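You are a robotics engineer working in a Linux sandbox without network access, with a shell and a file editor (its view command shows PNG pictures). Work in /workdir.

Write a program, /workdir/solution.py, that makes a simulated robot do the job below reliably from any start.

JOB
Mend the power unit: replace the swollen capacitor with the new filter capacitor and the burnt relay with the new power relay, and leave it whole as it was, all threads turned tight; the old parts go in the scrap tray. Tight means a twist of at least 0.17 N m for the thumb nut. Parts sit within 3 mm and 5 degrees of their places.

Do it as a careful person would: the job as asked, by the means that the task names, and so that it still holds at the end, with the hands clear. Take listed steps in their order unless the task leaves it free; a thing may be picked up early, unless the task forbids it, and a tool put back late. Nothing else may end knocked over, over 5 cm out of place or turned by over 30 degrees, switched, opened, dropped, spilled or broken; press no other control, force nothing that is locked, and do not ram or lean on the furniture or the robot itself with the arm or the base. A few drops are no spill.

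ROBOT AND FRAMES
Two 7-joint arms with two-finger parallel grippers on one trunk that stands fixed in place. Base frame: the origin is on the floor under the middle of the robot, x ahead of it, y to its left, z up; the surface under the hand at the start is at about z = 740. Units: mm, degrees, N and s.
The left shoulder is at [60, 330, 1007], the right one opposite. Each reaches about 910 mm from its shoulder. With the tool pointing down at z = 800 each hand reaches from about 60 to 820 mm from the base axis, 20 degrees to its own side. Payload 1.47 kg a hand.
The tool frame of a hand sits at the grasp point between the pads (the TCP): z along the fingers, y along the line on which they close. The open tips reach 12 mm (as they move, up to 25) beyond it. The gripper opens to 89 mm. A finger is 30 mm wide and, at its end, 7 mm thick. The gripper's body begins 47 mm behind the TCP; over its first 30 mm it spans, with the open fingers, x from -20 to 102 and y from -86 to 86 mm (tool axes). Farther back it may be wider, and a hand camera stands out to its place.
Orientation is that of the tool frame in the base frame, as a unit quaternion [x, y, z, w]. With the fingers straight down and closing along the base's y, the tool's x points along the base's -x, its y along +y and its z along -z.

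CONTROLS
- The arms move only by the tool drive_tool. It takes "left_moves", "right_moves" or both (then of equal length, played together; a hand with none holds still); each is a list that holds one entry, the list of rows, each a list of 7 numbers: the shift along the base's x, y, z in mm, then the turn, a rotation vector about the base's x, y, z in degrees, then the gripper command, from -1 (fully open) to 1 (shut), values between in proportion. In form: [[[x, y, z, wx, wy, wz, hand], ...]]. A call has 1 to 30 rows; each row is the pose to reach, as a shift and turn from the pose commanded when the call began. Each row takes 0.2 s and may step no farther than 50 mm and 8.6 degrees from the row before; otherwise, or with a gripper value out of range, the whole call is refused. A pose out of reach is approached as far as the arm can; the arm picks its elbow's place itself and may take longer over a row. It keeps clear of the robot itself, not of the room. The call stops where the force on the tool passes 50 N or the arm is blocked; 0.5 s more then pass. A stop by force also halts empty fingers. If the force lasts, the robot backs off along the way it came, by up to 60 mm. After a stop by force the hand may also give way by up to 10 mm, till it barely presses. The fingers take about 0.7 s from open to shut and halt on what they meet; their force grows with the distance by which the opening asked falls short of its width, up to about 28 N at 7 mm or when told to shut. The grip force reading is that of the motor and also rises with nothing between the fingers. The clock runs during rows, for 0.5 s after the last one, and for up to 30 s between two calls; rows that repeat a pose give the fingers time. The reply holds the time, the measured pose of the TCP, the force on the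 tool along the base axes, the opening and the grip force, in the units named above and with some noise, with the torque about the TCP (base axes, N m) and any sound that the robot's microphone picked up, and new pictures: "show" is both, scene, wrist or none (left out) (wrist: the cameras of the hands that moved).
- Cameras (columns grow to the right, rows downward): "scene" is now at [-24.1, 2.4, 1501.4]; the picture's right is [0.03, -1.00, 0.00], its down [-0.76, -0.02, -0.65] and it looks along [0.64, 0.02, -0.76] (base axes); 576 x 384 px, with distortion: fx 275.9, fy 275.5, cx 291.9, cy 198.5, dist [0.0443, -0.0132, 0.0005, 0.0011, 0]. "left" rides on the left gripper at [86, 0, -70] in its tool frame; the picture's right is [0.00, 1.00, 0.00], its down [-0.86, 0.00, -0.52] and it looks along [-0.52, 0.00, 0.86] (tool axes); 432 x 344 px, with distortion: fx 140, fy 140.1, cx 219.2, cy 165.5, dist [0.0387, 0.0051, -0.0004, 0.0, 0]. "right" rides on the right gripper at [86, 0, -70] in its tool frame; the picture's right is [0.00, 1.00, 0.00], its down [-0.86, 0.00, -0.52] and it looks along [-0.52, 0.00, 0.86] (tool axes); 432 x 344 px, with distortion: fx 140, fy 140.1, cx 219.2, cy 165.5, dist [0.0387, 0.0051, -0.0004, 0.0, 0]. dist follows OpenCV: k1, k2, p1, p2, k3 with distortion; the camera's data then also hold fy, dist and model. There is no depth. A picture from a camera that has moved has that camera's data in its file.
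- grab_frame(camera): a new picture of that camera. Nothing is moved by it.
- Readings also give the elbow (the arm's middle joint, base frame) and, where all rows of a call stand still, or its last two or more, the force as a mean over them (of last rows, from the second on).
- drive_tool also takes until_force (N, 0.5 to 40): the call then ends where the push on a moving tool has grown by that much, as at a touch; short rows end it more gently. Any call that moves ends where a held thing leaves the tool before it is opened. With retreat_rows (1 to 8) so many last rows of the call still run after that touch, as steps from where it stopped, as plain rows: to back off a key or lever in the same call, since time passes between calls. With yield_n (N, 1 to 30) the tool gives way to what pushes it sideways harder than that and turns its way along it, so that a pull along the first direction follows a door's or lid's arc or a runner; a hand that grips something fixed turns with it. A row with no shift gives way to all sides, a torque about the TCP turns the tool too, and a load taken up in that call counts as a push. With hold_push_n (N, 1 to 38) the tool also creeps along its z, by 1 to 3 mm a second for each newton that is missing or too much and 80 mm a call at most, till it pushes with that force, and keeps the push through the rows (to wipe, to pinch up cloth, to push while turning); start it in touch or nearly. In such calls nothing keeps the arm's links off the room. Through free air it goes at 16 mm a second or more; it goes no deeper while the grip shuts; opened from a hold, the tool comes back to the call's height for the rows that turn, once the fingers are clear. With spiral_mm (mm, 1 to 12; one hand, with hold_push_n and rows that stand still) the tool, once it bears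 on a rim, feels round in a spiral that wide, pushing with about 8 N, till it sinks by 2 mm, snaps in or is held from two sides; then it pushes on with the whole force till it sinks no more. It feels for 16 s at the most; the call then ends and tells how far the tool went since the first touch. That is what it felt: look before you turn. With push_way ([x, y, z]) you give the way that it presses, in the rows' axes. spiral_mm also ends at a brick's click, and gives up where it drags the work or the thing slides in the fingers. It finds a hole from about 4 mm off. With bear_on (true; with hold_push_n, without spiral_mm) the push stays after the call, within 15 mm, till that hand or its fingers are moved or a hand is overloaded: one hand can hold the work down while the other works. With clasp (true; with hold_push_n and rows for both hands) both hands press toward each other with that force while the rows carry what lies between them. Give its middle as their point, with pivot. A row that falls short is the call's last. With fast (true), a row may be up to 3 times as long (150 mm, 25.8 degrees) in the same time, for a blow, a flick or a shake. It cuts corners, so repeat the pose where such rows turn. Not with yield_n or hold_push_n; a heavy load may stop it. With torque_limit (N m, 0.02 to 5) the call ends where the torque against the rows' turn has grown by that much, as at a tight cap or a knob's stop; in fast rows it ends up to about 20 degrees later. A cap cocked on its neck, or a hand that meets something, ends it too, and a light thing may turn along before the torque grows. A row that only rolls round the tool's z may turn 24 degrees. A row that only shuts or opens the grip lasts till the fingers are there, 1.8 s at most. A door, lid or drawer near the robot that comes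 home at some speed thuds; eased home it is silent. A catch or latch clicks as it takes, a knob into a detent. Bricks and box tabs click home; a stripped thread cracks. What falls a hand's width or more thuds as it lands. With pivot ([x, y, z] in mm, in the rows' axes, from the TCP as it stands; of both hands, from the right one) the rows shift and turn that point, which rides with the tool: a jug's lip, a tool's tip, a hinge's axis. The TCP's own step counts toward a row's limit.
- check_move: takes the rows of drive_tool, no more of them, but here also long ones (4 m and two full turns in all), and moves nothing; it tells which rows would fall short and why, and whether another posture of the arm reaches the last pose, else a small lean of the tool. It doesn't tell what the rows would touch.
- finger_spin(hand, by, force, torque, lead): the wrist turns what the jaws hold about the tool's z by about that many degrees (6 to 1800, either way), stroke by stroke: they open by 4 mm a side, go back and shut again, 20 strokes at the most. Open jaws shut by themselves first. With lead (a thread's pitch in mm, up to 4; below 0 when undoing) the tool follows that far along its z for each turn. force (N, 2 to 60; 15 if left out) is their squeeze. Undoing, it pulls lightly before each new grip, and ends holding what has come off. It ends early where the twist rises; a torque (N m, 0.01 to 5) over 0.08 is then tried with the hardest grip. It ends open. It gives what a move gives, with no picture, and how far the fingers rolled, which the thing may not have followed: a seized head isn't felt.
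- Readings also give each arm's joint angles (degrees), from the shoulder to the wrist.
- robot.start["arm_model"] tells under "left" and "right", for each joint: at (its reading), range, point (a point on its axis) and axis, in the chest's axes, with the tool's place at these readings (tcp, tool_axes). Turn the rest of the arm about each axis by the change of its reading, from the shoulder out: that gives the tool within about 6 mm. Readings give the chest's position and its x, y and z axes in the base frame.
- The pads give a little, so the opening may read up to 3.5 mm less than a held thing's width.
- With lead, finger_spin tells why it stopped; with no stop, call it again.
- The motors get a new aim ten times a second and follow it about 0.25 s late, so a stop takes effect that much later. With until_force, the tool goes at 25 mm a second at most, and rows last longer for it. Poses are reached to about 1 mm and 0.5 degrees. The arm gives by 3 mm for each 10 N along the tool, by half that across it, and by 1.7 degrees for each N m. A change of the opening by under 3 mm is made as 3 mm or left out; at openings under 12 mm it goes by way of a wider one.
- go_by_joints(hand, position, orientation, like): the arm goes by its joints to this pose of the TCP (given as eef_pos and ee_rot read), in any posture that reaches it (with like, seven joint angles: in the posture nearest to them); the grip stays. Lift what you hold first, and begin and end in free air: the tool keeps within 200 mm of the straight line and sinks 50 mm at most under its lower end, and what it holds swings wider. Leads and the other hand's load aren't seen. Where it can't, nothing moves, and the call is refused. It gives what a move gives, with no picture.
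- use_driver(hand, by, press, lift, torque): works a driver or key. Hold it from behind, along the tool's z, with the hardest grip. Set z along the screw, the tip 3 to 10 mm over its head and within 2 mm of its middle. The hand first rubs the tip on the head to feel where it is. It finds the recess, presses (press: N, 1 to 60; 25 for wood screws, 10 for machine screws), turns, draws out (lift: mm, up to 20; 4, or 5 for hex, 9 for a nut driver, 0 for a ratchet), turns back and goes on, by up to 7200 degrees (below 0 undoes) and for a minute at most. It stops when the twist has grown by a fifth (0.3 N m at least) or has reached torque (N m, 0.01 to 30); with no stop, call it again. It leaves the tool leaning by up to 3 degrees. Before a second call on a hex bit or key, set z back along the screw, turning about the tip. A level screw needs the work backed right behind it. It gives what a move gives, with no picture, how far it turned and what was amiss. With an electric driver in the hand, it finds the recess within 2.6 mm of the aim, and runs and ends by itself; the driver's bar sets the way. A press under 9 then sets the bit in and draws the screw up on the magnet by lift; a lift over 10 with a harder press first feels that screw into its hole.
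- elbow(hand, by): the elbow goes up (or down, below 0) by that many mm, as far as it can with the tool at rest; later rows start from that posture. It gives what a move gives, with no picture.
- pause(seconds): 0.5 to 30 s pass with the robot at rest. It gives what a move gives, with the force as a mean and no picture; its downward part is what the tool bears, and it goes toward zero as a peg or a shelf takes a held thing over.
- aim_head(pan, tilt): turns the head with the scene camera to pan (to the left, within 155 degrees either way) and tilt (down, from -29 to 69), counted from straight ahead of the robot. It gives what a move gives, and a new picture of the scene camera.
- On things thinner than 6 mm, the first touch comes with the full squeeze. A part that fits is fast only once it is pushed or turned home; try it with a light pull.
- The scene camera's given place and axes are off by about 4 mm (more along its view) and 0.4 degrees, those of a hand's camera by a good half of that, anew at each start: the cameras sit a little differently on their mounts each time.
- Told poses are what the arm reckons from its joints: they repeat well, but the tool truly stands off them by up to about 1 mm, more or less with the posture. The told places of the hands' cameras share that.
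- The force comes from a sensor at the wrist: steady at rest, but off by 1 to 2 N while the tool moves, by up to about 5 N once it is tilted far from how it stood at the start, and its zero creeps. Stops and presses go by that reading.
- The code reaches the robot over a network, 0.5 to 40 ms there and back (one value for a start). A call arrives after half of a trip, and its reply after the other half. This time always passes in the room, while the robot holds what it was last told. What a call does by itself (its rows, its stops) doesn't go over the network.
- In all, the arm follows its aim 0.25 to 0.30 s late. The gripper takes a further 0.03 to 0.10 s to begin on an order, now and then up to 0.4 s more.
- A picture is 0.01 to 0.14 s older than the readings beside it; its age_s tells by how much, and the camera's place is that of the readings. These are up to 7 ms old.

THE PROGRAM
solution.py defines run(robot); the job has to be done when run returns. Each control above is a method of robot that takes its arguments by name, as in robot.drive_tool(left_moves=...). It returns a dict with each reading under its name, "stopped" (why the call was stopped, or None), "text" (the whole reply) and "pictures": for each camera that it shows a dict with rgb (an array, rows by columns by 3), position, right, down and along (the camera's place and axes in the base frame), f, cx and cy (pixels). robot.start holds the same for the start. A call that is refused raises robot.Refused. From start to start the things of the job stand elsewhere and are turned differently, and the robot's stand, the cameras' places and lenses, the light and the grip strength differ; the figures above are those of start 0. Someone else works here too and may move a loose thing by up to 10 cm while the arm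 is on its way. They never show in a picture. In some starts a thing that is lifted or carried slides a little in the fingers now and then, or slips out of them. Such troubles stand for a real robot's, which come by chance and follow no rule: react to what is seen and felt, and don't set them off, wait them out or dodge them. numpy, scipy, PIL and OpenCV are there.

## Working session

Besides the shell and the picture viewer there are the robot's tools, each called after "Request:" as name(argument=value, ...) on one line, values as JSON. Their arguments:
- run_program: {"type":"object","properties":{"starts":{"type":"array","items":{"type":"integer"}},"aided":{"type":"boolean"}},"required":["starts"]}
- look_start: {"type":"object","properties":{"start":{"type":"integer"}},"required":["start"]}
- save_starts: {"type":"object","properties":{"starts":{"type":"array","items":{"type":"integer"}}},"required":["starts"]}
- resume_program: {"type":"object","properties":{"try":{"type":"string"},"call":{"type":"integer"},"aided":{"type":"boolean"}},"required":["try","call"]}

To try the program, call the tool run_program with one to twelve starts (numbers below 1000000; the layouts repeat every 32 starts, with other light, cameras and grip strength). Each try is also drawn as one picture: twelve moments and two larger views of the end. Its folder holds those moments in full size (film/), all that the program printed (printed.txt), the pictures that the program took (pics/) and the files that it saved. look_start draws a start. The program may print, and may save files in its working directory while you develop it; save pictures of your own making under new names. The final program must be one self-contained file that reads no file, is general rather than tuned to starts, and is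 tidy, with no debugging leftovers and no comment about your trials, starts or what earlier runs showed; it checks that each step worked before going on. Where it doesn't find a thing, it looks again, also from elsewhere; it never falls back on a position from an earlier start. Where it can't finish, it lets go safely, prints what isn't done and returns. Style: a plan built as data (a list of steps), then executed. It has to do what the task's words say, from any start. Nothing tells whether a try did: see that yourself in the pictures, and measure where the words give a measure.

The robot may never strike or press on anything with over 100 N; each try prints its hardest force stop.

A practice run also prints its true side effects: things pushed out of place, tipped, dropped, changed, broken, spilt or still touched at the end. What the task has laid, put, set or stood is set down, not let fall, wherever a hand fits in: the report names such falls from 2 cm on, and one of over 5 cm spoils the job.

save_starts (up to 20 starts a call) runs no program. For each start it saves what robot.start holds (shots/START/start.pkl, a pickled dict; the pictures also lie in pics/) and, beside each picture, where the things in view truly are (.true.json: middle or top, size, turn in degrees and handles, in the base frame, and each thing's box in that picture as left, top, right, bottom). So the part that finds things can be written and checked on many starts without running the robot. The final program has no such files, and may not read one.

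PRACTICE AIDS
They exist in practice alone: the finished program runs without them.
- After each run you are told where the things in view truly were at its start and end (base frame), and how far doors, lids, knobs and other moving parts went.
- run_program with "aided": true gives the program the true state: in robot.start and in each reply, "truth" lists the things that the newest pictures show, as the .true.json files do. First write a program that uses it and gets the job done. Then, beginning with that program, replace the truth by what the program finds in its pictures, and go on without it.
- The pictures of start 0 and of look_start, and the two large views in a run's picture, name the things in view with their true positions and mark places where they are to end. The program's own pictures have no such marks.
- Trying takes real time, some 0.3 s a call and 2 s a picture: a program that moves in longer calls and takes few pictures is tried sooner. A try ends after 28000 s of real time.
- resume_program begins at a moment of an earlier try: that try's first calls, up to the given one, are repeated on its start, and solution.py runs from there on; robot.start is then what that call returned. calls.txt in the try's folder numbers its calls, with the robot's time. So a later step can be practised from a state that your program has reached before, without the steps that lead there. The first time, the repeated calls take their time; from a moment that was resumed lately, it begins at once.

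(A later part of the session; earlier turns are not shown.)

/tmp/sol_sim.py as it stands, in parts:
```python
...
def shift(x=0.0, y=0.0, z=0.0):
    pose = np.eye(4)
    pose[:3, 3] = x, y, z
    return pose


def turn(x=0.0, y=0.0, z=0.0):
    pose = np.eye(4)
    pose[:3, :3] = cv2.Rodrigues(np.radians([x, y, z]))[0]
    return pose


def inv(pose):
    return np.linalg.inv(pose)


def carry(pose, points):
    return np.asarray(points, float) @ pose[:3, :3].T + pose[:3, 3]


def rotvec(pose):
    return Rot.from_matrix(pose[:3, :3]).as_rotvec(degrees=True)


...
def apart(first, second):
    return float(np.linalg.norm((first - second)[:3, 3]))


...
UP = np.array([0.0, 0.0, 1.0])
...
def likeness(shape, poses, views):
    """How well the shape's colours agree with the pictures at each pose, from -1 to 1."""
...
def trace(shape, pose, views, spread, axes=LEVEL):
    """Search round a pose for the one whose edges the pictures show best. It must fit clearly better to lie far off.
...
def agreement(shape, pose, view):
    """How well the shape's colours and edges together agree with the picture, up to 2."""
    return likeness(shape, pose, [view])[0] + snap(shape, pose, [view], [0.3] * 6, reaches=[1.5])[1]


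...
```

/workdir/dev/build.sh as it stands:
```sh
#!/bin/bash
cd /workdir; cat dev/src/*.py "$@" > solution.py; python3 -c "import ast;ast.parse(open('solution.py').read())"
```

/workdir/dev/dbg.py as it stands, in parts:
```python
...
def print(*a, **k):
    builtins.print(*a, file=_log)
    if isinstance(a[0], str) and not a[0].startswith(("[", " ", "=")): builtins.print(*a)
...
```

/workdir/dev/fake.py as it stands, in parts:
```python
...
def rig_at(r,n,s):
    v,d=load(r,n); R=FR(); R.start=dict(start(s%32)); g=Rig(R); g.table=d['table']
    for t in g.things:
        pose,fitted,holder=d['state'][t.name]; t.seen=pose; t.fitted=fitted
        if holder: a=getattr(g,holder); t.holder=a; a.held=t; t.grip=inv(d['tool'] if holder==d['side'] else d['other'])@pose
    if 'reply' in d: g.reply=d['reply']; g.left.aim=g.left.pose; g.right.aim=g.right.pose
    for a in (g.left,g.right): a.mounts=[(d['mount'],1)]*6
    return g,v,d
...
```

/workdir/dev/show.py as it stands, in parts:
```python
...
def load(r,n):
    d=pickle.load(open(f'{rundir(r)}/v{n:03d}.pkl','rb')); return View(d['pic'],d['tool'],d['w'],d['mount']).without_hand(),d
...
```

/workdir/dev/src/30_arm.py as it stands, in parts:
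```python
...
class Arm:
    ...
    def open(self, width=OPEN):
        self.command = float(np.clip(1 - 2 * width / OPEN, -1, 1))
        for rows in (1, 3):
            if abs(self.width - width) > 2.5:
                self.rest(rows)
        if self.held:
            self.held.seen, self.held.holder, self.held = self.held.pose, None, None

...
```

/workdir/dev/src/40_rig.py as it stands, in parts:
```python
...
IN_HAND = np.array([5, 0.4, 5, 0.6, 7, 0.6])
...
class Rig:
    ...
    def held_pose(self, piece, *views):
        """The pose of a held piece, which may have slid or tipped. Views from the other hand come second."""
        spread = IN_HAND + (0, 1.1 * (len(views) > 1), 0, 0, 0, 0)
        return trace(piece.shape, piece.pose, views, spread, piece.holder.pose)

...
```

```bash
cd /workdir; cat dev/src/90_plan.py dev/src/30_arm.py
```

```text
# ---------------------------------------------------------------- the steps of the job

def survey(rig):
    """Find the table, then the unit and all that stands round it."""
    arms = (rig.left, rig.right)
    if not rig.table:
        rig.table = find_table([arm.view_of(rig.robot.start["pictures"][arm.side]) for arm in arms])
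    for nudge in (shift(z=-40), shift(x=60), shift(x=-120)):
        if not rig.table:
            rig.right.go(nudge @ rig.right.aim)
            rig.table = find_table([arm.look() for arm in arms])
    if not rig.table:
        raise Failed("the table is nowhere to be seen")
    needed = [thing for thing in rig.things if not thing.fitted]
    for views in rig.overviews():
        for thing in needed:
            if thing.pose is None and (thing is rig.unit or rig.unit.pose is not None):
                rig.spot(thing, views)
        if all(thing.pose is not None for thing in needed if thing is not rig.poster):
            return
    raise Failed("not to be seen: " + ", ".join(thing.name for thing in needed if thing.pose is None))


def take_off(rig, arm, piece):
    """Take the nut or the guard off the unit, and stand it on the table."""
    rig.find(piece)
    if piece.holder or distance_to(rig.unit.boxes(), corners(piece.boxes()[0])).min() < 15:
        fetch(rig, arm, piece)
        wish, turns = ((95, -45), (0, 180)) if piece.is_round else ((85, -150), (0, -45, -90, 45))
        lay_aside(rig, arm, wish, turns=turns)


def pull(rig, arm, part):
    """Pull an old part from its socket."""
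    if part.fitted:
        take_out(rig, arm, part)


def tray_has_gained(rig, arm):
    """Look into the tray, and tell whether there is more scrap in it than at the last look."""
    view, points = rig.inspect(arm, rig.tray, 150), grid((-60, 61), (-45, 46), 18, 3)
    if not view:
        raise Slipped("the scrap tray is out of reach")
    scrap = points[view.shows("brown", carry(rig.tray.pose, points)) > 0.3]
    if len(scrap) < len(rig.scrap) + 30:
        return False
    rig.scrap = scrap
    return True


def spot_in_tray(rig, arm):
    """The pose in which the held part would rest in the tray, as far from other scrap as the hand has room."""
    part, tray, boxes = arm.held, rig.tray.pose, rig.room() + rig.obstacles(floor=-5)
    spots = grid((-36, 37), (-18, 19), 0, 9).reshape(-1, 3)
    room = np.linalg.norm(spots[:, None, :2] - rig.scrap[:, :2], axis=-1)
    room = np.sort(np.c_[room, np.full((len(spots), 4), 45)], 1)[:, 3]
    along = wrap(heading(tray[:3, 0]) - heading(-arm.pose[:3, 0]), 180)
    for spot in spots[np.argsort(0.2 * np.linalg.norm(spots, axis=1) - room)]:
        for yaw in (along, wrap(along + 90, 180)):
            pose = part.resting(*carry(tray, spot)[:2], TABLE + TRAY_FLOOR, yaw)
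            way = [raised(pose, up) @ inv(part.grip) for up in (70, 2)]
            if arm.hand_gap(way, boxes, part.width + 16) > 0 and arm.reaches(*way):
                return pose
    raise Slipped("there is no free spot in the scrap tray")


def discard(rig, arm, part):
    """Set an old part down on a free spot in the tray."""
    if part.pose is None and tray_has_gained(rig, arm):
        return
    fetch(rig, arm, part)
    approach(rig, arm, rig.tray, lambda: spot_in_tray(rig, arm) @ inv(part.grip), 30)
    set_down(rig, arm, spot_in_tray(rig, arm))
    part.seen = None
    if not tray_has_gained(rig, arm):
        raise Slipped(f"the {part.name} isn't in the scrap tray")


def renew(rig, arm, part):
    """Plug a new part into its socket."""
    fetch(rig, arm.other, part)
    if part.holder is not arm:
        hand_over(rig, part)
    plug(rig, part)


def put_back(rig, arm, guard):
    """Put the guard back over the parts."""
    fetch(rig, arm, guard)
    cover(rig, guard)


def screw_on(rig, arm, nut):
    """Start the nut on its stud and turn it tight."""
    fetch(rig, arm, nut)
    nut.grip = nut.grip @ turn(z=heading(nut.grip[1, :3]) - 90)
    thread_on_stud(Seating(rig, nut), 2.2)
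    centred = nut.pose @ nut.head_grasp()
    nut.holder, nut.fitted, arm.held = None, True, None
    if np.linalg.norm((centred - arm.pose)[:2, 3]) > 2:
        arm.open(nut.width + 10)
        arm.go(centred, step=5)
    tighten(arm, nut)
    arm.go(at_height(arm.aim, HOVER), step=15)


def stand_clear(rig):
    for arm in (rig.right, rig.left):
        rig.park(arm)


# The steps after a vital one can't be taken unless it has worked.
Step = namedtuple("Step", "what action hand piece vital", defaults=[None, None, True])
PLAN = [
    Step("find the unit, the tray and the new parts", survey),
    Step("take the thumb nut off", take_off, "left", "thumb nut"),
    Step("take the guard off", take_off, "left", "guard"),
    Step("pull the swollen capacitor", pull, "right", "swollen capacitor"),
    Step("put the swollen capacitor in the scrap tray", discard, "right", "swollen capacitor", vital=False),
    Step("plug in the filter capacitor", renew, "right", "filter capacitor"),
    Step("pull the burnt relay", pull, "right", "burnt relay"),
    Step("put the burnt relay in the scrap tray", discard, "right", "burnt relay", vital=False),
    Step("plug in the power relay", renew, "right", "power relay"),
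    Step("put the guard back", put_back, "left", "guard"),
    Step("screw the thumb nut tight", screw_on, "left", "thumb nut"),
    Step("take the hands clear", stand_clear),
]
ATTEMPTS = 10


def carry_out(rig, step):
    """Do a step. Each attempt goes on from what the one before has left."""
    arguments = (getattr(rig, step.hand), rig.pieces[step.piece]) if step.piece else ()
    rig.left.barred, rig.right.barred = [], []
    for _ in range(ATTEMPTS):
        try:
            return step.action(rig, *arguments)
        except Slipped as trouble:
            print(f"{step.what}: {trouble}")
            for arm in (rig.right, rig.left):
                withdraw(arm)
    raise Failed(f"{ATTEMPTS} attempts went wrong")


def let_go_safely(rig):
    """Set down whatever the hands hold, on a free spot or else right where they are, and take them away."""
    for arm, last_resort in itertools.product((rig.right, rig.left), (False, False, True)):
        try:
            withdraw(arm)
            if arm.held and last_resort:
                arm.feel(at_height(arm.aim, TABLE), force=3)
                arm.open(arm.width + 16)
                withdraw(arm)
            elif arm.held:
                lay_aside(rig, arm)
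            rig.park(arm)
        except (Slipped, Failed) as trouble:
            print(f"clearing the {arm.side} hand: {trouble}")


def run(robot):
    rig, undone = Rig(robot), list(PLAN)
    for step in PLAN:
        try:
            carry_out(rig, step)
            undone.remove(step)
        except Failed as trouble:
            print(f"Can't {step.what}: {trouble}.")
            if rig.table:
                let_go_safely(rig)
            if step.vital:
                break
    print("Not done: " + "; ".join(step.what for step in undone) if undone else "The power unit is mended.")
# ---------------------------------------------------------------- moving an arm

# Low things that aren't looked for, such as the spares holder, count as a layer on the table.
LOW_CLUTTER, CLUTTER = 10.0, 18.0
SWAYS = (8, 3, 0)


class Arm:
    """One arm: its latest readings, and moves that keep it clear of the room."""

    LINK_MARGIN = 18.0

    def __init__(self, rig, side):
        self.rig, self.side = rig, side
        self.chain = Chain(rig.reply, side)
        self.aim = self.pose
        self.command = -1.0
        self.held = None
        self.mounts, self.barred = [], []

    def _reading(self, name):
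        return self.rig.reply[f"{self.side}_{name}"]

    @property
    def pose(self):
        pose = shift(*self._reading("eef_pos"))
        pose[:3, :3] = Rot.from_quat(self._reading("ee_rot")).as_matrix()
        return pose

    @property
    def joints(self):
        return np.array(self._reading("joint angles"))

    @property
    def width(self):
        return self._reading("width")

    @property
    def force(self):
        return np.array(self.rig.reply.get(f"{self.side}_mean force", self._reading("force")))

    @property
    def torque(self):
        return np.array(self._reading("ft_torque"))

    @property
    def other(self):
        return self.rig.left if self.side == "right" else self.rig.right

    @property
    def parked(self):
        return apart(self.aim, self.rig.home(self)) < 1

    def view_of(self, picture):
        """The view of a picture just taken. Pictures with the open, empty hand also tell how the camera sits."""
        if self.width > OPEN - 3 and len(self.mounts) < 6:
            self.mounts.append(find_mount(picture, self.width))
        mounts, shares = map(np.array, zip(*self.mounts))
        return View(picture, self.pose, self.width, np.average(mounts, 0, (shares + 0.01) ** 8)).without_hand()

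    def look(self):
        self.rest(1)
        return self.view_of(self.rig.robot.grab_frame(camera=self.side)["pictures"][self.side])

    def move(self, *goals, step=30.0, hold=0, **options):
        """Go straight from pose to pose. Tells why the move was stopped, or None."""
        poses = [pose for a, b in zip((self.aim,) + goals, goals) for pose in poses_between(a, b, step, 7.5)]
        while poses:
            now, poses = poses[:24], poses[24:]
            rows = [[*(pose - self.aim)[:3, 3], *rotvec(pose @ inv(self.aim)), self.command] for pose in now]
            rows += rows[-1:] * (0 if poses else hold)
            stopped = self.rig.call("drive_tool", **{self.side + "_moves": [np.array(rows).tolist()]}, **options)
            if stopped and "row's line" in stopped:
                way = (now[-1] - self.aim)[:3, 3]
                share = np.clip((self.pose - self.aim)[:3, 3] @ way / max(way @ way, 1e-9), 0, 1)
                self.aim = shift(*way * share) @ self.aim
            elif stopped or any("out of reach" in key for key in self.rig.reply):
                self.aim = self.pose
                stopped = stopped or "out of reach"
            else:
                self.aim = at_height(now[-1], self.pose[2, 3]) if "hold_push_n" in options else now[-1]
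            if stopped:
                return stopped
        return None

    def go(self, goal, step=30.0, hold=0):
        """A straight move through free air."""
        self._check(self.move(goal, step=step, hold=hold))

    def _check(self, stopped):
        self.rig.check_holds()
        if stopped:
            raise Slipped(f"the {self.side} hand was stopped: {stopped}")

    def feel(self, goal, force=4.0, step=5.0):
        """Go toward a pose till something is touched. Tells how many mm of the way were left."""
        stopped = self.move(goal, step=step, until_force=force)
        self._check(stopped and "force on the tool changed" not in stopped and stopped)
        return float(np.linalg.norm((goal - self.pose)[:3, 3])) if stopped else 0.0

    def rest(self, rows=3):
        """Stand still for a moment, which gives the force as a mean."""
        self.move(self.aim, hold=rows - 1)

    def steady_force(self):
        self.rest()
        return self.force

    def open(self, width=OPEN):
        self.command = float(np.clip(1 - 2 * width / OPEN, -1, 1))
        for rows in (1, 3):
            if abs(self.width - width) > 2.5:
                self.rest(rows)
        if self.held:
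            self.held.seen, self.held.holder, self.held = self.held.pose, None, None

    def shut(self):
        self.command = 1.0
        self.move(self.aim)
        self.rest(2)
        return self.width

    def hold(self, piece, pose=None, purpose="use"):
        """Note that the piece, at this pose, is now in this hand, where the fingers have centred it."""
        piece.up = piece.tipped(self.pose) if purpose == "tip" else piece.top if pose is None else UP
        middle = piece.bounds[0].pose
        grip = inv(self.pose) @ (piece.pose if pose is None else pose) @ middle
        grip = aligning(grip[:3, :3] @ piece.face_toward(grip[1, :3]), (0, 1, 0)) @ grip
        grip[1, 3] = 0
        piece.grip, piece.holder, piece.purpose, self.held = grip @ inv(middle), self, purpose, piece
        piece.fitted, piece.fell, piece.close_views = False, piece.fell and purpose != "use", []

    def grips(self, piece):
        return -4.5 < self.width - piece.width < 4

    def spin(self, **options):
        stopped = self.rig.call("finger_spin", hand=self.side, **options)
        self.aim = self.pose
        self.command = 1.0 if self._reading("gripper_force") > 8 else 1 - 2 * self.width / OPEN
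        return stopped or ""

    def balls(self, width=None):
        """Balls in the tool frame that cover the hand with what it holds, or else the empty hand at this opening."""
        balls = hand_balls(self.width if width is None else width)
        if width is not None or not self.held:
            return balls
        pose, half = self.held.bounds[0]
        filling = itertools.product(*(np.linspace(6 - reach, reach - 6, int(reach / 9) + 1) for reach in half))
        points = np.vstack([carry(pose, list(filling)), [(0, y, 6 - self.held.pins) for y in (-5, 5)]])
        return np.vstack([balls, np.c_[carry(self.held.grip, points), np.full(len(points), 7)]])

    def hand_gap(self, poses, boxes, width=None):
        """How far the hand stays from the boxes at these tool poses."""
        balls = self.balls(width)
        return (distance_to(boxes, np.array([carry(pose, balls[:, :3]) for pose in poses])) - balls[:, 3]).min()

    def above(self, pose):
        """The lowest pose straight above this one in which the hand and its load are clear of the things."""
        boxes, poses = self.rig.obstacles(floor=LOW_CLUTTER), [raised(pose, up) for up in range(0, 120, 4)]
        return next((each for each in poses if self.hand_gap([each], boxes) > 8), poses[-1])

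    def _padded_balls(self, postures, width=None):
        """The middles and radii of balls that cover the arm, with a margin, and the hand with its load."""
        middles, radii = self.chain.balls(postures, self.balls(width))
        return middles, radii + self.LINK_MARGIN * (np.arange(len(radii)) < LINKS)

    def _gaps(self, paths, boxes, width=None, shun_other=True):
        """How far the links and the hand stay from the boxes and the other arm, for each posture of these paths."""
        middles, radii = self._padded_balls(paths.reshape(-1, 7), width)
        gaps = np.minimum(distance_to(boxes, middles), self.other.distance(middles) if shun_other else 1e4) - radii
        return np.minimum.reduceat(gaps, [0, LINKS], 1).reshape(*paths.shape[:2], 2)

    def distance(self, points):
        """How far these points are from this arm as it stands, less a margin."""
        middles, radii = self.chain.balls(self.joints, self.balls())
        between = cdist(points.reshape(-1, 3), middles[0, radii > 5.8]) - radii[radii > 5.8]
        return between.min(-1).reshape(points.shape[:-1]) - 8

    def _merits(self, firsts, poses, width=None):
        """How well each posture for the first pose suits straight moves through the others."""
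        way = [pose for a, b in zip(poses, poses[1:]) for pose in poses_between(a, b, 25, 10)]
        paths = self.chain.follow(firsts, [poses[0]] + way)
        middles, radii = self._padded_balls(paths.reshape(-1, 7))
        gap = distance_to(self.rig.obstacles(floor=0), middles[:, :LINKS]) - radii[:LINKS]
        gap = np.minimum(gap.reshape(len(paths), -1).min(1),
                         self._gaps(paths, self.rig.room(), width, self.other.parked).min((1, 2)))
        play, bend = self.chain.play(paths).min(1), paths[..., 3].min(1)
        merit = (np.minimum(gap, 30) + np.minimum(play, 25) + 0.6 * np.minimum(np.abs(paths[..., 5]).min(1), 25)
                 + np.minimum(bend, 55) - 0.25 * np.abs(firsts[:, 2])
                 - 0.08 * np.abs(firsts[:, 4]) - 0.02 * np.abs(firsts - self.joints).sum(1))
        return np.where((gap > 0) & (play > 7) & (bend > 35), merit, -np.inf)

    def postures_for(self, poses, width=None):
        """Postures for the first pose from which the others can be reached in straight moves, best first."""
        firsts = self.chain.postures(poses[0], self.joints)
        merits = self._merits(firsts, poses, width) if len(firsts) else np.zeros(0)
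        order = np.argsort(-merits)[:np.isfinite(merits).sum()]
        return firsts[order], merits[order]

    def reaches(self, *poses, width=None):
        is_barred = any(np.abs((poses[0] - pose) * (20, 20, 20, 1)).max() < 5 for pose in self.barred)
        return not is_barred and len(self.postures_for(poses, width)[0]) > 0

    def fits(self, poses, margin, width=None, floor=0.0):
        """Whether the hand has room at these poses, and the arm can go straight from one to the next."""
        boxes = self.rig.room() + self.rig.obstacles(floor=floor)
        return self.hand_gap(poses, boxes, width) > margin and self.reaches(*poses, width=width)

    def leads_through(self, *poses):
        """Whether straight moves lead through these poses from the posture that the arm has now."""
        return bool(np.isfinite(self._merits(self.joints[None], [self.aim, *poses])[0]))

    def _free(self, paths, boxes):
        """Which paths of postures keep away from the boxes and the other arm, as far as their ends allow."""
        gaps, along = self._gaps(paths, boxes), np.linspace(0, 1, paths.shape[1])[:, None]
        needed = np.minimum(gaps[:, :1] - 2 + 15 * along, gaps[:, -1:] - 2 + 15 * (1 - along))
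        needed = np.minimum(needed, (-8, 5) if self.held else (8, 12))
        return (gaps >= needed).all((1, 2)) & (gaps[:, -1] > -8).all(1)

    def _route(self, goal, boxes):
        """Postures that lead to the goal posture without coming near anything, or None."""
        start, halfway = self.joints, (self.joints + goal) / 2

        def paths(vias, count):
            return np.concatenate([np.linspace(start, vias, count), np.linspace(vias, goal, count)]).swapaxes(0, 1)

        for spread in (0, 8, 16, 28, 40):
            vias = halfway + spread * self.rig.random.normal(size=(60 if spread else 1, 7))
            vias = vias[self._free(paths(vias, 10), boxes) & (self.chain.play(vias) > 3)]
            for via in sorted(vias, key=lambda each: np.linalg.norm(each - halfway)):
                if self._free(paths(via[None], 60), boxes)[0]:
                    return [via, goal] if spread else [goal]
        return None

    def _kept_low(self, postures, boxes, sway):
        """Bend the way through these postures so that the load stays low and far from the table's edges.

        That is where a fall does least harm. The way sways aside by so many steps at most.
        Gives the postures of the bent way, and its poses.
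        """
        stations = np.clip(np.arange(-4, len(postures) + 4), 0, len(postures) - 1)
        postures = postures[stations]
        poses, (balls, radii) = self.chain.forward(postures)[0], self._padded_balls(postures)
        middles = (poses @ self.held.grip @ self.held.bounds[0].pose)[:, :3, 3]
        course = np.linspace(middles[0], middles[-1], stations[-1] + 1)[stations]
        wrists = poses[:, :3, 3] - 290 * poses[:, :3, 2] - self.chain.points[0]
        stretch = max(*np.linalg.norm(wrists[[0, -1]], axis=1), 690)
        across = unit_vector(np.cross(UP, course[-1] - course[0] + (0, 1e-3, 0)))
        offsets = np.array([14 * out * across + 10 * up * UP for out in range(-sway, sway + 1) for up in range(-7, 11)])
        steps = cdist(offsets, offsets)
        steps, home = np.where(steps < 18, np.hypot(steps, 12), np.inf), np.abs(offsets).sum(1).argmin()
        total, came = np.where(np.arange(len(offsets)) == home, 0, np.inf), []
        for station in range(1, len(stations)):
            spots = course[station] + offsets
            risk = np.maximum(spots[:, 2] - TABLE, 1) * (1 + (140 / np.maximum(self.rig.inland(spots), 20)) ** 2)
            options = total + steps * risk[:, None]
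            came.append(options.argmin(1))
            total, shifts = options.min(1), spots - middles[station]
            live = np.isfinite(total) & (spots[:, 2] > TABLE)
            outer = balls[station, 6:] + shifts[live, None]
            gaps = (np.minimum(distance_to(boxes, outer), self.other.distance(outer)) - radii[6:]).min(1)
            excess = np.linalg.norm(wrists[station] + shifts[live], axis=1) - stretch
            total[live] += 300 * (np.maximum(12 - gaps, 0) ** 2 + np.maximum(excess, 0) ** 2)
            total[~live] = np.inf
        nodes = [home]
        for before in reversed(came):
            nodes.insert(0, before[nodes[0]])
        bends = offsets[nodes]
        bends[1:-1] = (bends[:-2] + 2 * bends[1:-1] + bends[2:]) / 4
        poses[:, :3, 3] += course + bends - middles
        return self.chain.follow(postures, [poses] * 4)[:, -1], list(poses)

    def _low_route(self, goal, boxes, sway):
        """Postures that lead to the goal posture while the load stays low, or None."""
        postures, _ = self._kept_low(np.linspace(self.joints, goal, 25), boxes, sway)
        for stride in (4, 2):
            route = postures[::stride]
            path = np.vstack([np.linspace(a, b, 4) for a, b in zip(route, route[1:])])
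            if self.chain.play(route[1:]).min() > 3 and self._free(path[None], boxes)[0]:
                return list(route[1:])
        return None

    def _direct_way(self, poses, winding, boxes, least):
        """Poses that lead to the first of these by plain moves and end in a posture of at least this merit, or None.

        On top of the shortest turn, the hand rolls by the winding on its way.
        """
        way = [self.aim] + poses_between(self.aim, poses[0], 15, 6, 60 if winding else 1)
        way = [pose @ turn(z=roll) for pose, roll in zip(way, np.linspace(0, winding, len(way)))]
        path = self.chain.follow(self.joints, way)
        if self.chain.play(path).min() < 6 or not self._merits(path[:, -1], poses) > least:
            return None
        if not self.held or len(way) == 2:
            return poses[:1] if self._free(path, boxes)[0] else None
        for sway in SWAYS:
            way = self._kept_low(path[0, ::2 if winding else 1], boxes, sway)[1][1:-1] + poses[:1]
            bent = self.chain.follow(self.joints, [self.aim] + way)
            if self.chain.play(bent).min() > 6 and self._free(bent, boxes) and self._merits(bent[:, -1], poses) > least:
                return way
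        return None

    def travel(self, pose, then=(), onward=()):
        """Go to a pose in free air, in a posture that suits the straight moves then to come and, if it can, onward."""
        poses = [pose, *then, *onward] if onward and self.reaches(pose, *then, *onward) else [pose, *then]
        boxes = self.rig.room() + self.rig.obstacles(floor=LOW_CLUTTER if self.held else CLUTTER)
        for _ in range(3):
            goals, merits = self.postures_for(poses)
            least = max(merits, default=-1e3) - (60 if self.held else 14)
            ways = (self._direct_way(poses, winding, boxes, least) for winding in (0, 360, -360)[:3 if self.held else 1])
            way = next(filter(None, ways), None)
            if way:
                return self._check(self.move(*way, step=40))
            routes = itertools.chain((self._low_route(goal, boxes, sway) for goal in goals[:12:3] for sway in SWAYS
                                      if self.held),
                                     (self._route(goal, boxes) for goal in goals[:8]))
            route = next(filter(None, routes), None)
            if route and self._follow(route, pose):
                return None
        self.barred.append(pose)
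        raise Slipped(f"the {self.side} arm has no free way to {np.round(pose[:3, 3])}")

    def _follow(self, route, end):
        """Go through the postures of a route in short legs. Tells whether the robot took them all."""
        for target in route:
            start = self.joints
            legs = int(np.ceil(np.max(np.abs(target - start) / [25, 20, 30, 25, 60, 40, 120]) + 1e-6))
            for leg in range(1, legs + 1):
                posture = start + (target - start) * leg / legs
                pose = end if leg == legs and target is route[-1] else self.chain.forward(posture)[0][0]
                try:
                    stopped = self.rig.call("go_by_joints", hand=self.side, position=pose[:3, 3].tolist(),
                                            orientation=Rot.from_matrix(pose[:3, :3]).as_quat().tolist(),
                                            like=posture.tolist())
                except self.rig.robot.Refused:
                    return False
                self.aim = self.pose if stopped else pose
                self._check(stopped)
        return True
```

```bash
cd /workdir; cat dev/dbg.py | head -150; cat dev/sw2.py; cat dev/fake.py; sed -n 1,30p dev/src/40_rig.py; sed -n 255,280p dev/src/27_things.py
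```

```text
# ================= DEV LOGGING =================
import pickle, time, traceback, sys, builtins
_log = open("log.txt", "w", buffering=1)
def print(*a, **k):
    builtins.print(*a, file=_log)
    if isinstance(a[0], str) and not a[0].startswith(("[", " ", "=")): builtins.print(*a)
np.set_printoptions(precision=1, suppress=True, linewidth=200)
_D = dict(n=0, calls=0, truth={}, fits=[])
_NAMES = {"guard": "vented guard"}
def _t(rig): return "[%d %.0fs]" % (_D["calls"], rig.reply["time_s"])
_call = Rig.call
def _call2(s, name, **kw):
    try: r = _call(s, name, **kw); _D["calls"] += 1
    except s.robot.Refused as e:
        print(_t(s), "REFUSED", name, e, getattr(s, kw.get("hand", "left")).joints, {k: np.array(v) for k, v in kw.items() if k != "hand"}); raise
    a = s.left if kw.get("hand") == "left" or "left_moves" in kw else s.right
    if "path" in _D and a.held: _D["path"].append(a.held.middle)
    ex = {k: v for k, v in s.reply.items() if 'joints allow' not in k and not k.startswith(('left_', 'right_', 'hardest', 'stops so', 'chest', 'head', 'time', 'text', 'pictures', 'truth', 'stopped', 'arm_model'))}
    if ex or (r and 'force on the tool changed' not in r and 'torque grew' not in r): print(_t(s), name, str(ex)[:150], str(r)[:110], 'z %.1f w %.1f' % (a.pose[2, 3], a.width))
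    return r
Rig.call = _call2
def _slim(rig): return {k: v for k, v in rig.reply.items() if k not in ("pictures", "text")}
def _state(rig):
    return dict(reply=_slim(rig), table=rig.table, scrap=rig.scrap, taken=[tuple(b) for b in rig.taken], calls=_D["calls"],
                things={t.name: (t.seen, t.fitted, t.holder and t.holder.side, getattr(t, "grip", None)) for t in rig.things},
                more={t.name: {k: getattr(t, k, None) for k in ("recalled", "fell", "purpose", "up")} for t in rig.things},
                arms={a.side: (a.aim, a.command, a.mounts) for a in (rig.left, rig.right)}, overview=[getattr(v, "raw", None) for v in rig.overview], n=_D["n"], start=_D["start"])
_wd = withdraw
def withdraw(arm):
    if arm.side == "right": pickle.dump(_state(arm.rig), open("trouble%03d.pkl" % _D["calls"], "wb"))
    _wd(arm)
def _look(s):
    s.rest(1)
    rep = s.rig.robot.grab_frame(camera=s.side); _D["calls"] += 1
    _D["truth"] = {t['name']: t for t in rep.get('truth', [])}; _D["n"] += 1
    n = len(s.mounts); v = s.view_of(rep["pictures"][s.side]); v.n = _D["n"]; v.raw = (rep["pictures"][s.side], v.tool, v.width, inv(v.tool) @ v.pose)
    if len(s.mounts) > n: print("   mount", s.side, (inv(NOMINAL_MOUNT) @ s.mounts[-1][0])[:3, 3], "%.2f" % s.mounts[-1][1])
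    pickle.dump(dict(reply=_slim(s.rig), pic=rep["pictures"][s.side], truth=_D["truth"], tool=s.pose, w=s.width, side=s.side, mount=inv(v.tool) @ v.pose, table=s.rig.table, call=_D["calls"],
                     state={t.name: (t.pose, t.fitted, t.holder and t.holder.side) for t in s.rig.things}, other=s.other.pose, full=dict(_state(s.rig), overview=None)), open("v%03d.pkl" % v.n, "wb"))
    return v
Arm.look = _look
def _err(thing, pose, axes=LEVEL):
    t = _D["truth"].get(_NAMES.get(thing.name, thing.name))
    if pose is None: return "none"
    c = carry(pose, (0, 0, (thing.length - thing.pins) / 2) if isinstance(thing, Piece) else (0, 0, 45 if 'unit' in thing.name else 11))
    lies = abs(pose[2, 2]) < 0.7
    yaw = heading(-pose[:3, 2]) if lies else heading(pose[:3, 0]) - 90 * ('tray' not in thing.name)
    out = "at %s yaw %.1f tilt %.0f" % (c, yaw, np.degrees(np.arccos(np.clip(pose[2, 2], -1, 1))))
    if t: out += " ERR %s yaw %.1f (tilt %s)" % ((c - t['centre']) @ axes[:3, :3], wrap(yaw - t['yaw']), t['tilt'])
    return out
_settle = Rig._settle
def _settle2(s, thing, pose, views, *a, **k):
    r = _settle(s, thing, pose, views, *a, **k); _D["fits"].append(round(float(r[1]), 2)); return r
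Rig._settle = _settle2
_spot = Rig.spot
def _spot2(s, thing, views, *a, **k):
    _D["fits"] = []; t = time.process_time(); r = _spot(s, thing, views, *a, **k)
    print(_t(s), "v%d" % getattr(views[-1], 'n', 0), "spot", thing.name, _err(thing, thing.seen), sorted(_D["fits"])[::-1][:3], "%.1fs" % (time.process_time() - t))
    pickle.dump((thing.name, thing.seen), open("f%03d_%s.pkl" % (getattr(views[-1], 'n', 0), thing.name[:7].replace(' ', '_')), "wb")); return r
Rig.spot = _spot2
_held = Rig.held_pose
def _held2(s, piece, *views):
    r = _held(s, piece, *views); ax = piece.holder.pose; view = views[-1]
    print(_t(s), "v%d" % view.n, "held", piece.name, "moved", (carry(r, piece.shape.middle) - carry(piece.pose, piece.shape.middle)) @ ax[:3, :3], rotvec(r @ inv(piece.pose)) @ ax[:3, :3], "ERR" + _err(piece, r, ax).partition("ERR")[2])
    pickle.dump((piece.name, r), open("f%03d_%s.pkl" % (view.n, piece.name[:7].replace(' ', '_')), "wb")); return r
Rig.held_pose = _held2
_rk = read_key
def read_key(rig, part, views):
    g = part.grip; r = _rk(rig, part, views); print("   key", r, "%.1f" % rotvec(inv(g) @ part.grip)[2]); return r
def _srep(s, what):
    p = inv(s.piece.place) @ s.piece.pose; t = [t for t in s.arm.rig.reply.get("truth", []) if t["name"] == _NAMES.get(s.piece.name, s.piece.name)]
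    print("  ", _t(s.arm.rig), what, "xyh", p[:3, 3], "rot", rotvec(p), "F", s.arm.force - s.zero, "T", np.round(1000 * (s.arm.torque - s.slack)), t and (t[0]["centre"], t[0]["yaw"], t[0]["tilt"]))
_tc = Seating.touch
def _tc2(s, o):
    r = _tc(s, o); _srep(s, "touch %s" % np.array(o, float)); return r
Seating.touch = _tc2
_sw = Seating.sweep
def _sw2(s, o):
    r = _sw(s, o); _srep(s, "sweep %s -> %s" % (o, r and round(r, 1))); return r
Seating.sweep = _sw2
_tn = Seating.turned
def _tn2(s, by):
    if sys._getframe(1).f_code.co_name == "plug": _srep(s, "push")
    return _tn(s, by)
Seating.turned = _tn2
_rs = Rig.refine_by_sockets
def _rs2(s, v):
    u = s.unit.pose; _rs(s, v); print("   sockets", (s.unit.pose - u)[:3, 3])
Rig.refine_by_sockets = _rs2
_lg = Seating.let_go
def _lg2(s):
    _srep(s, "let go"); _lg(s)
Seating.let_go = _lg2
_shut = Arm.shut
def _shut2(s):
    r = _shut(s); print(_t(s.rig), "shut", s.side, r, "grip", s._reading("gripper_force"), s.force); return r
Arm.shut = _shut2
_co = carry_out
def carry_out(rig, step):
    pickle.dump(_state(rig), open("step%02d.pkl" % PLAN.index(step), "wb"))
    t = time.time(); print("==", step.what, _t(rig)); _co(rig, step); print("   real %.0fs" % (time.time() - t))
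_tv = Arm.travel
def _tv2(s, *a, **k):
    _D["path"] = []; c = _D["calls"]
    try: _tv(s, *a, **k)
    finally:
        P = np.array(_D.pop("path"))
        if len(P) and _D["calls"] - c > 1: print("   carried in", _D["calls"] - c, "calls: least x over edge %.0f, top %.0f" % (P[:, 0].min() - s.rig.table[0][0], P[:, 2].max() - TABLE))
Arm.travel = _tv2
_pu = pick_up
def pick_up(rig, arm, piece, purposes):
    _pu(rig, arm, piece, purposes); print("   pick", arm.side, piece.holder and (piece.purpose, rotvec(inv(arm.aim) @ FINGERS_DOWN)))
_fl = Arm.feel
def _fl2(s, *a, **k):
    r = _fl(s, *a, **k)
    if sys._getframe(1).f_code.co_name != "touch" and r: print("   feel", sys._getframe(1).f_code.co_name, "short %.1f" % r)
    return r
Arm.feel = _fl2
_ms = Rig.measure
def _ms2(s, thing, view):
    r = _ms(s, thing, view)
    if getattr(thing, "close_views", None): print("   traced", _err(thing, thing.seen))
    return r
Rig.measure = _ms2
_mv = Arm.move
def _mv2(s, *g, **k):
    t0 = s.torque; r = _mv(s, *g, **k)
    if "torque_limit" in k and "hold_push_n" not in k: print("   tight test", r and r[:60], t0 * 1000, s.torque * 1000)
    return r
Arm.move = _mv2
_thg = tray_has_gained
def tray_has_gained(rig, arm):
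    n = len(rig.scrap); r = _thg(rig, arm); print("   tray", n, len(rig.scrap), r); return r
_run = run
def run(robot):
    _D["start"] = {k: v for k, v in robot.start.items() if k != "pictures"}
    try: _run(robot)
    except Exception: print(traceback.format_exc())
from fake import *
import multiprocessing as mp, os, time
from sw import cases
def one(a):
    r,n,name=a; g,v,d=rig_at(r,n,int(r.split('start')[1])); p=g.pieces[name]; t=d['truth'].get(name)
    if d['side']!='left' or 'full' in d and d['full']['more'][name]['purpose']!='use': return None
    p.purpose='use'
    import vis
    sc=[]; ag=vis.agreement
    def ag2(*a): s=ag(*a); sc.append(s); return s
    vis.agreement=ag2; t0=time.process_time()
    try: g.regrip(g.left,v); res=''
    except Slipped as e: res='SWUNG up %s'%p.up
    vis.agreement=ag
    return (r,n,name[-5:],sc[-1],sc[-2],t and np.linalg.norm(carry(p.pose,(0,0,(p.length-p.pins)/2))-t['centre']) or -1,np.degrees(np.arccos(p.pose[2,2])),t and t['tilt'],time.process_time()-t0,res)
if __name__=='__main__':
    R=[x for x in mp.Pool(2).map(one,cases()) if x]; print(len(R)); R.sort(key=lambda a:a[3]-a[4])
    for a in R[:8]: print('%s %d %s | %.2f vs %.2f err %.0f tilt %.0f/%s %.1fs %s'%a)
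from show import *
class FR:
    class Refused(Exception): pass
def rig_at(r,n,s):
    v,d=load(r,n); R=FR(); R.start=dict(start(s%32)); g=Rig(R); g.table=d['table']
    for t in g.things:
        pose,fitted,holder=d['state'][t.name]; t.seen=pose; t.fitted=fitted
        if holder: a=getattr(g,holder); t.holder=a; a.held=t; t.grip=inv(d['tool'] if holder==d['side'] else d['other'])@pose
    if 'reply' in d: g.reply=d['reply']; g.left.aim=g.left.pose; g.right.aim=g.right.pose
    for a in (g.left,g.right): a.mounts=[(d['mount'],1)]*6
    return g,v,d
def why(arm,*poses,width=None):
    f=arm.chain.postures(poses[0],arm.joints); way=[p for a,b in zip(poses,poses[1:]) for p in poses_between(a,b,25,10)]
    P=arm.chain.follow(f,[poses[0]]+way); room=arm.rig.room(); hand=arm.balls(width)
    for q in P[::4]:
        m,r=arm.chain.balls(q,hand); r=r+arm.LINK_MARGIN*(np.arange(len(r))<10); G=np.array([(distance_to([b],m)-r).min(0) for b in room]); k=np.unravel_index(G.argmin(),G.shape)
        print(np.round(q[-1]),'play %.0f gap %.0f box %d ball %d'%(arm.chain.play(q).min(),G.min(),k[0],k[1]))
def restore(g,st):
    g.table=st['table']; g.scrap=st['scrap']; g.taken=[Box(*b) for b in st['taken']]
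    for t in g.things:
        t.seen,t.fitted,h,t.grip=st['things'][t.name]
        if h: t.holder=getattr(g,h); t.holder.held=t
    for a in(g.left,g.right): a.aim,a.command,a.mounts=st['arms'][a.side]
def rig_from(r,name):
    st=pickle.load(open(f'{rundir(r)}/{name}.pkl','rb')); s=int(rundir(r).split('start')[-1]); R=FR(); R.start=dict(start(s%32)); g=Rig(R); g.reply=st['reply']; restore(g,st)
    g.overview=[load(r,n)[0] for n in st['overview']]; return g
# ---------------------------------------------------------------- knowing where things are

ON_THE_LEVEL = (3, 3, 0.6, 0.3, 0.3, 5)
ASKEW = (3, 3, 3, 7, 7, 3)
IN_HAND = np.array([5, 0.4, 5, 0.6, 7, 0.6])
FOUND = 0.75


class Rig:
    """The robot, and what it knows of the things on the table."""

    def __init__(self, robot):
        self.robot, self.reply = robot, robot.start
        self.left, self.right = Arm(self, "left"), Arm(self, "right")
        self.random = np.random.default_rng(0)
        self.table, self.overview, self.taken, self.scrap = None, [], [], np.zeros((0, 3))
        self.unit = unit = Thing("power unit", UNIT, "yellow", 40, UNIT.solids + FITTINGS)
        self.tray = Thing("scrap tray", TRAY, "red", 100, yaws=range(0, 180, 15))
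        self.poster = Thing("poster", POSTER, "not table", 100, yaws=range(-40, 41, 10))
        capacitor = dict(extent=(30, 30, 36), unit=unit, home=shift(31, 0, 37), depth=22, pins=PINS, is_round=True)
        relay = dict(extent=(26, 26, 30), unit=unit, home=shift(-31, 0, 37), depth=22, pins=PINS)
        self.pieces = {piece.name: piece for piece in (
            Piece("thumb nut", NUT, "brass", (22, 22, 13), unit, shift(z=83), True, 11, is_round=True),
            Piece("guard", GUARD, "slotted", (116, 56, 56), unit, shift(z=BASE_TOP), True, 24),
            Piece("swollen capacitor", OLD_CAPACITOR, "brown", fitted=True, **capacitor),
            Piece("burnt relay", OLD_RELAY, "brown", fitted=True, **relay),
            Piece("filter capacitor", CAPACITOR, "blue", fitted=False, **capacitor),
            Piece("power relay", RELAY, "orange", fitted=False, **relay))}
        self.things = [unit, self.tray, self.poster, *self.pieces.values()]

    return angles[np.argmax(stripe * round_about(pale, range(-6, 7)).mean(0))] if stripe.any() else None


def read_label(view, pose):
    """The turn about a relay's axis that brings its frame's -y to the bar beside the print on its head, or None."""
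    if unit_vector(view.eye - pose[:3, 3]) @ pose[:3, 2] < 0.5:
        return None
    x, y, _ = np.moveaxis(grid((-12, 12.1), (-12.5, 12.6), 0, 0.5), -1, 0)
    bar = (np.abs(y + 10.6) < 0.8) & (np.abs(x) < 10)
    lines = (np.abs(np.abs(x + 1.1) - 3.7) < 1.7) & (np.abs(y - 0.5) < 8.5)
    label, matches = (1.5 * bar + lines).astype(np.float32), []
    for angle in (0, 90, 180, 270):
        pixels = view.pixels(carry(pose @ turn(z=angle), grid((-15, 15.1), (-15, 15.1), 29.6, 0.5)))
        red, green, blue = np.moveaxis(view.read(view.rgb, pixels, cv2.INTER_CUBIC), -1, 0)
        paint = np.clip(2.5 * (red - blue), 0, np.maximum(red, 0))
        closed = cv2.morphologyEx(np.pad(paint, 8), cv2.MORPH_CLOSE, np.ones((9, 9)))[8:-8, 8:-8]
        ink = (closed - paint) / (closed + 0.1)
        matches.append(cv2.matchTemplate(np.sqrt(ink), label, cv2.TM_CCOEFF_NORMED).max())
    second, first = np.sort(matches)[-2:]
    return 90.0 * np.argmax(matches) if first > max(second + 0.12, 0.5) else None
```

```bash
cd /workdir/dev; cat > t1.py <<'E'
from fake import *
for n in (19,20,21,22,29,30):
    v,d=load('051_start240',n); t=d['truth'].get('power relay'); T=d['tool'] if d['side']=='left' else d['other']
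    p=d['state']['power relay'][0]
    print(n,d['side'],d['w'], t and (t['centre'],t['yaw'],t['tilt']), t and carry(inv(T),t['centre']), 'belief',carry(inv(T)@p,(0,0,11)), (inv(T)@p)[:3,2], 'tool z',T[:3,2],'x',T[:3,0])
E
python3 t1.py; cat sw.py | head -30; grep -n "" ../runs/051_start240/calls.txt | sed -n 243,252p | cut -c1-400
```

```text
19 left 50.0 ([626.0, 234.0, 756.0], -82.0, 95) [-15.4   -0.31  68.13] belief [-15.67  -0.19  70.73] [-1.  0.  0.] tool z [-0.07  0.1  -0.99] x [-0.87  0.47  0.11]
20 left 26.4 ([625.0, 233.0, 776.0], -79.0, 95) [-16.04  -0.46  14.58] belief [-15.46  -0.    15.96] [-1.  0.  0.] tool z [-0.05  0.14 -0.99] x [-0.88  0.46  0.12]
21 left 26.0 ([560.0, 28.0, 808.0], 88.0, 87) [-18.85   0.51  24.24] belief [-15.18   0.05  15.21] [-1.   -0.   -0.01] tool z [ 0.   -0.56 -0.83] x [ 0.    0.83 -0.56]
22 right 47.7 ([560.0, 28.0, 808.0], 89.0, 87) [-18.85   0.51  24.24] belief [-16.85   0.05  15.03] [-1.   -0.    0.09] tool z [ 0.   -0.56 -0.83] x [ 0.    0.83 -0.56]
29 left 26.0 ([540.0, 82.0, 764.0], 91.0, 116) [-16.93  -0.54  24.  ] belief [-16.85   0.05  15.03] [-1.   -0.    0.09] tool z [ 0.    0.09 -1.  ] x [ 0.   -1.   -0.09]
30 left 26.0 ([807.0, 309.0, 764.0], 0.0, 116) [-17.46  -1.17  23.56] belief [-17.24   0.04  15.3 ] [-1.   -0.    0.09] tool z [ 0.09  0.   -1.  ] x [-1.    0.   -0.09]
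from show import *
import multiprocessing as mp, os
class R0: start=dict(start(0))
def cases():
    out=[]
    for d in sorted(glob.glob('/workdir/runs/0[34]*')):
        r=os.path.basename(d)
        for f in sorted(glob.glob(d+'/v[0-9][0-9][0-9].pkl')):
            x=pickle.load(open(f,'rb'))
            if 'state' not in x or 'mount' not in x: continue
            for name in('filter capacitor','power relay'):
                pose,fit,h=x['state'][name]
                if h==x['side']: out.append((r,int(f[-7:-4]),name))
    return out
def one(a):
    r,n,name=a; v,d=load(r,n); g=Rig(R0); p=g.pieces[name]; ax=d['tool']; P=d['state'][name][0]; t=d['truth'].get(name)
    Q=trace(p.shape,P,[v],(5,.4,5,.6,7,.6),ax)
    def sc(Q): return likeness(p.shape,Q,[v])[0], snap(p.shape,Q,[v],(.3,.3,.3,.3,.3,.3),ax,(1.5,))[1]
    piv=ax@shift(z=12); best=None
    S=np.array([piv@shift(x,0,z)@turn(y=k)@inv(piv)@P for k in range(-180,180,15) if abs(k)>25 for x in(-12,-6,0,6,12) for z in (-6,0,6,12)])
    L=likeness(p.shape,S,[v]); W=trace(p.shape,S[L.argmax()],[v],(5,.4,5,.6,7,.6),ax)
    e=lambda Q: t and np.linalg.norm(carry(Q,(0,0,(p.length-p.pins)/2))-t['centre']) or -1
    return (r,n,name[-5:],d['side'],*sc(Q),e(Q),*sc(W),e(W),(rotvec(W@inv(Q))@ax[:3,:3])[1])
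if __name__=='__main__':
    C=cases(); R=mp.Pool(2).map(one,C); pickle.dump(R,open('sw.pkl','wb')); print(len(R))
    R.sort(key=lambda a:a[4]+a[5]-a[7]-a[8])
    for a in R[:22]+R[-2:]: print('%s %d %s %s | like %.2f share %.2f err %.0f | like %.2f share %.2f err %.0f turn %.0f'%a)
243:243 410.1 s drive_tool
244:244 410.8 s drive_tool
245:245 410.8 s grab_frame
246:246 417.1 s drive_tool
247:247 418.2 s drive_tool
248:248 419.0 s drive_tool
249:249 419.0 s grab_frame
250:250 421.6 s go_by_joints
251:251 423.8 s go_by_joints
252:252 426.0 s go_by_joints
```

```bash
cd /workdir/dev; cat > sw3.py <<'E'
from fake import *
import multiprocessing as mp, os, time
def cases():
    out=[]
    for d in sorted(glob.glob('/workdir/runs/0[345]*')):
        r=os.path.basename(d); last=None
        for f in sorted(glob.glob(d+'/v[0-9][0-9][0-9].pkl')):
            x=pickle.load(open(f,'rb')); n=int(f[-7:-4])
            if 'state' not in x or 'mount' not in x or not x['truth']: continue
            for name in('filter capacitor','power relay'):
                pose,fit,h=x['state'][name]
                if h=='left' and name in x['truth']:
                    if x['side']=='left': last=(n,x['tool']); out.append((r,(n,),name))
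                    elif last and apart(last[1],x['other'])<3: out.append((r,(last[0],n),name))
    return out
def one(a):
    r,ns,name=a; g,v,d=rig_at(r,ns[-1],int(r.split('start')[1])); p=g.pieces[name]; t=d['truth'][name]
    views=[load(r,n)[0] for n in ns]; arm=g.left
    if 'reply' not in d: return None
    t0=time.process_time()
    near=g.held_pose(p,*views)
    pin_end = shift(*-carry(p.grip, 5 * UP)) @ p.grip
    swings = np.array([arm.pose @ shift(x, 0, z) @ turn(y=angle) @ pin_end
                           for angle in range(15, 346, 15) for x in range(-18, 19, 4) for z in range(4, 29, 4)])
    best = swings[np.argsort(-likeness(p.shape, swings, views))[:12:3]]
    ag=lambda q:[agreement(p.shape,q,v) for v in views]
    sp=IN_HAND+(0,1.1*(len(views)>1),0,0,0,0)
    W=max((trace(p.shape,q,views,sp,arm.pose) for q in best),key=lambda q:sum(ag(q)))
    e=lambda q:np.linalg.norm(carry(q,(0,0,(p.length-p.pins)/2))-t['centre'])
    tl=lambda q:np.degrees(np.arccos(q[2,2]))-t['tilt']
    return dict(r=r,ns=ns,name=name[-5:],a0=ag(near),a1=ag(W),e0=e(near),e1=e(W),t0=tl(near),t1=tl(W),sw=(rotvec(W@inv(near))@arm.pose[:3,:3])[1],dt=time.process_time()-t0)
def show(a): print(a['r'],a['ns'],a['name'],np.round(a['a0'],2),np.round(a['a1'],2),'err %.0f %.0f tilt %.0f %.0f sw %.0f %.1fs'%(a['e0'],a['e1'],a['t0'],a['t1'],a['sw'],a['dt']))
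if __name__=='__main__':
    np.set_printoptions(precision=2)
    C=cases(); print(len(C)); R=[x for x in mp.Pool(2).map(one,C) if x]; pickle.dump(R,open('sw3.pkl','wb'))
    R.sort(key=lambda a:np.mean(a['a0'])-np.mean(a['a1']))
    for a in R[:32]: show(a)
    print('bad near'); 
    for a in R[32:]:
        if a['e0']>4 or abs(a['t0'])>8: show(a)
E
./build.sh; time python3 sw3.py
```

```text
347
043_start225 (12,) citor [-0.18] [1.36] err 21 3 tilt -97 2 sw 99 0.2s
043_start225 (12, 14) citor [-0.18 -0.04] [1.33 0.98] err 21 2 tilt -97 3 sw 100 0.4s
043_start225 (12, 13) citor [-0.17 -0.16] [1.29 0.83] err 21 1 tilt -97 2 sw 100 0.4s
043_start225 (12, 18) citor [-0.19 -0.03] [0.79 1.28] err 23 0 tilt -99 2 sw 101 0.4s
051_start240 (33,) relay [0.27] [1.37] err 9 5 tilt -27 17 sw 44 0.2s
043_start225 (19,) citor [-0.33] [0.76] err 19 17 tilt -94 -104 sw -95 0.2s
043_start225 (12, 16) citor [-0.17 -0.02] [1.25 0.73] err 21 2 tilt -97 -5 sw 91 0.5s
051_start240 (29,) relay [0.29] [1.36] err 9 4 tilt -26 17 sw 43 0.2s
043_start225 (12, 15) citor [-0.16  0.04] [1.37 0.6 ] err 21 3 tilt -98 3 sw 101 0.4s
051_start240 (31,) relay [0.26] [1.26] err 9 4 tilt -28 6 sw 34 0.2s
043_start225 (12, 17) citor [-0.18  0.17] [1.33 0.59] err 21 3 tilt -98 2 sw 100 0.4s
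043_start225 (19, 25) citor [-0.32  0.2 ] [1.05 0.71] err 19 10 tilt -94 -33 sw 61 0.4s
043_start225 (19, 20) citor [-0.31  0.1 ] [0.43 1.2 ] err 19 1 tilt -94 3 sw 97 0.4s
051_start240 (30,) relay [0.28] [1.17] err 8 6 tilt -27 20 sw 47 0.2s
043_start225 (19, 29) citor [-0.32  0.06] [0.19 1.31] err 19 1 tilt -94 2 sw 96 0.4s
043_start225 (19, 23) citor [-0.32  0.18] [0.4  1.13] err 19 1 tilt -93 1 sw 95 0.4s
043_start225 (19, 28) citor [-0.32  0.44] [1.   0.78] err 19 10 tilt -94 -33 sw 61 0.4s
043_start225 (19, 26) citor [-0.33  0.18] [0.47 1.01] err 19 1 tilt -93 -6 sw 88 0.4s
043_start225 (19, 22) citor [-0.31  0.29] [0.45 1.1 ] err 19 1 tilt -94 3 sw 97 0.4s
051_start240 (32,) relay [0.45] [1.23] err 9 3 tilt -27 6 sw 33 0.2s
043_start225 (19, 27) citor [-0.31  0.51] [0.59 0.97] err 19 10 tilt -94 -34 sw 61 0.4s
043_start225 (19, 21) citor [-0.32  0.29] [0.54 0.77] err 19 2 tilt -94 -0 sw 93 0.4s
043_start225 (19, 24) citor [-0.33  0.55] [0.67 0.7 ] err 19 6 tilt -94 -50 sw 44 0.4s
051_start240 (21, 26) relay [0.58 0.56] [0.79 1.43] err 15 1 tilt -31 -0 sw 31 0.4s
051_start240 (21, 23) relay [1.23 0.63] [1.   1.65] err 10 3 tilt -26 0 sw 26 0.3s
051_start240 (21, 27) relay [1.22 0.79] [0.86 1.81] err 10 6 tilt -26 -30 sw -4 0.4s
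051_start240 (21, 24) relay [1.24 0.75] [0.85 1.6 ] err 14 1 tilt -26 -1 sw 25 0.3s
051_start240 (21, 28) relay [1.22 1.  ] [0.87 1.74] err 10 2 tilt -26 0 sw 26 0.3s
051_start240 (21, 25) relay [1.21 0.83] [0.85 1.54] err 9 2 tilt -26 -0 sw 26 0.4s
030_start4 (21,) relay [1.36] [1.52] err 1 1 tilt 1 1 sw -0 0.2s
051_start250 (25, 26) relay [1.18 1.42] [1.28 1.59] err 1 1 tilt -0 -5 sw -5 0.4s
043_start233 (18,) citor [1.27] [1.38] err 3 7 tilt -1 -23 sw 22 0.2s
bad near
051_start240 (21, 22) relay [1.23 0.83] [0.66 1.26] err 9 4 tilt -26 -46 sw -20 0.4s
051_start240 (21,) relay [1.25] [1.15] err 9 21 tilt -26 -47 sw -21 0.3s
real	1m2.416s
user	1m47.796s
sys	0m5.883s
```

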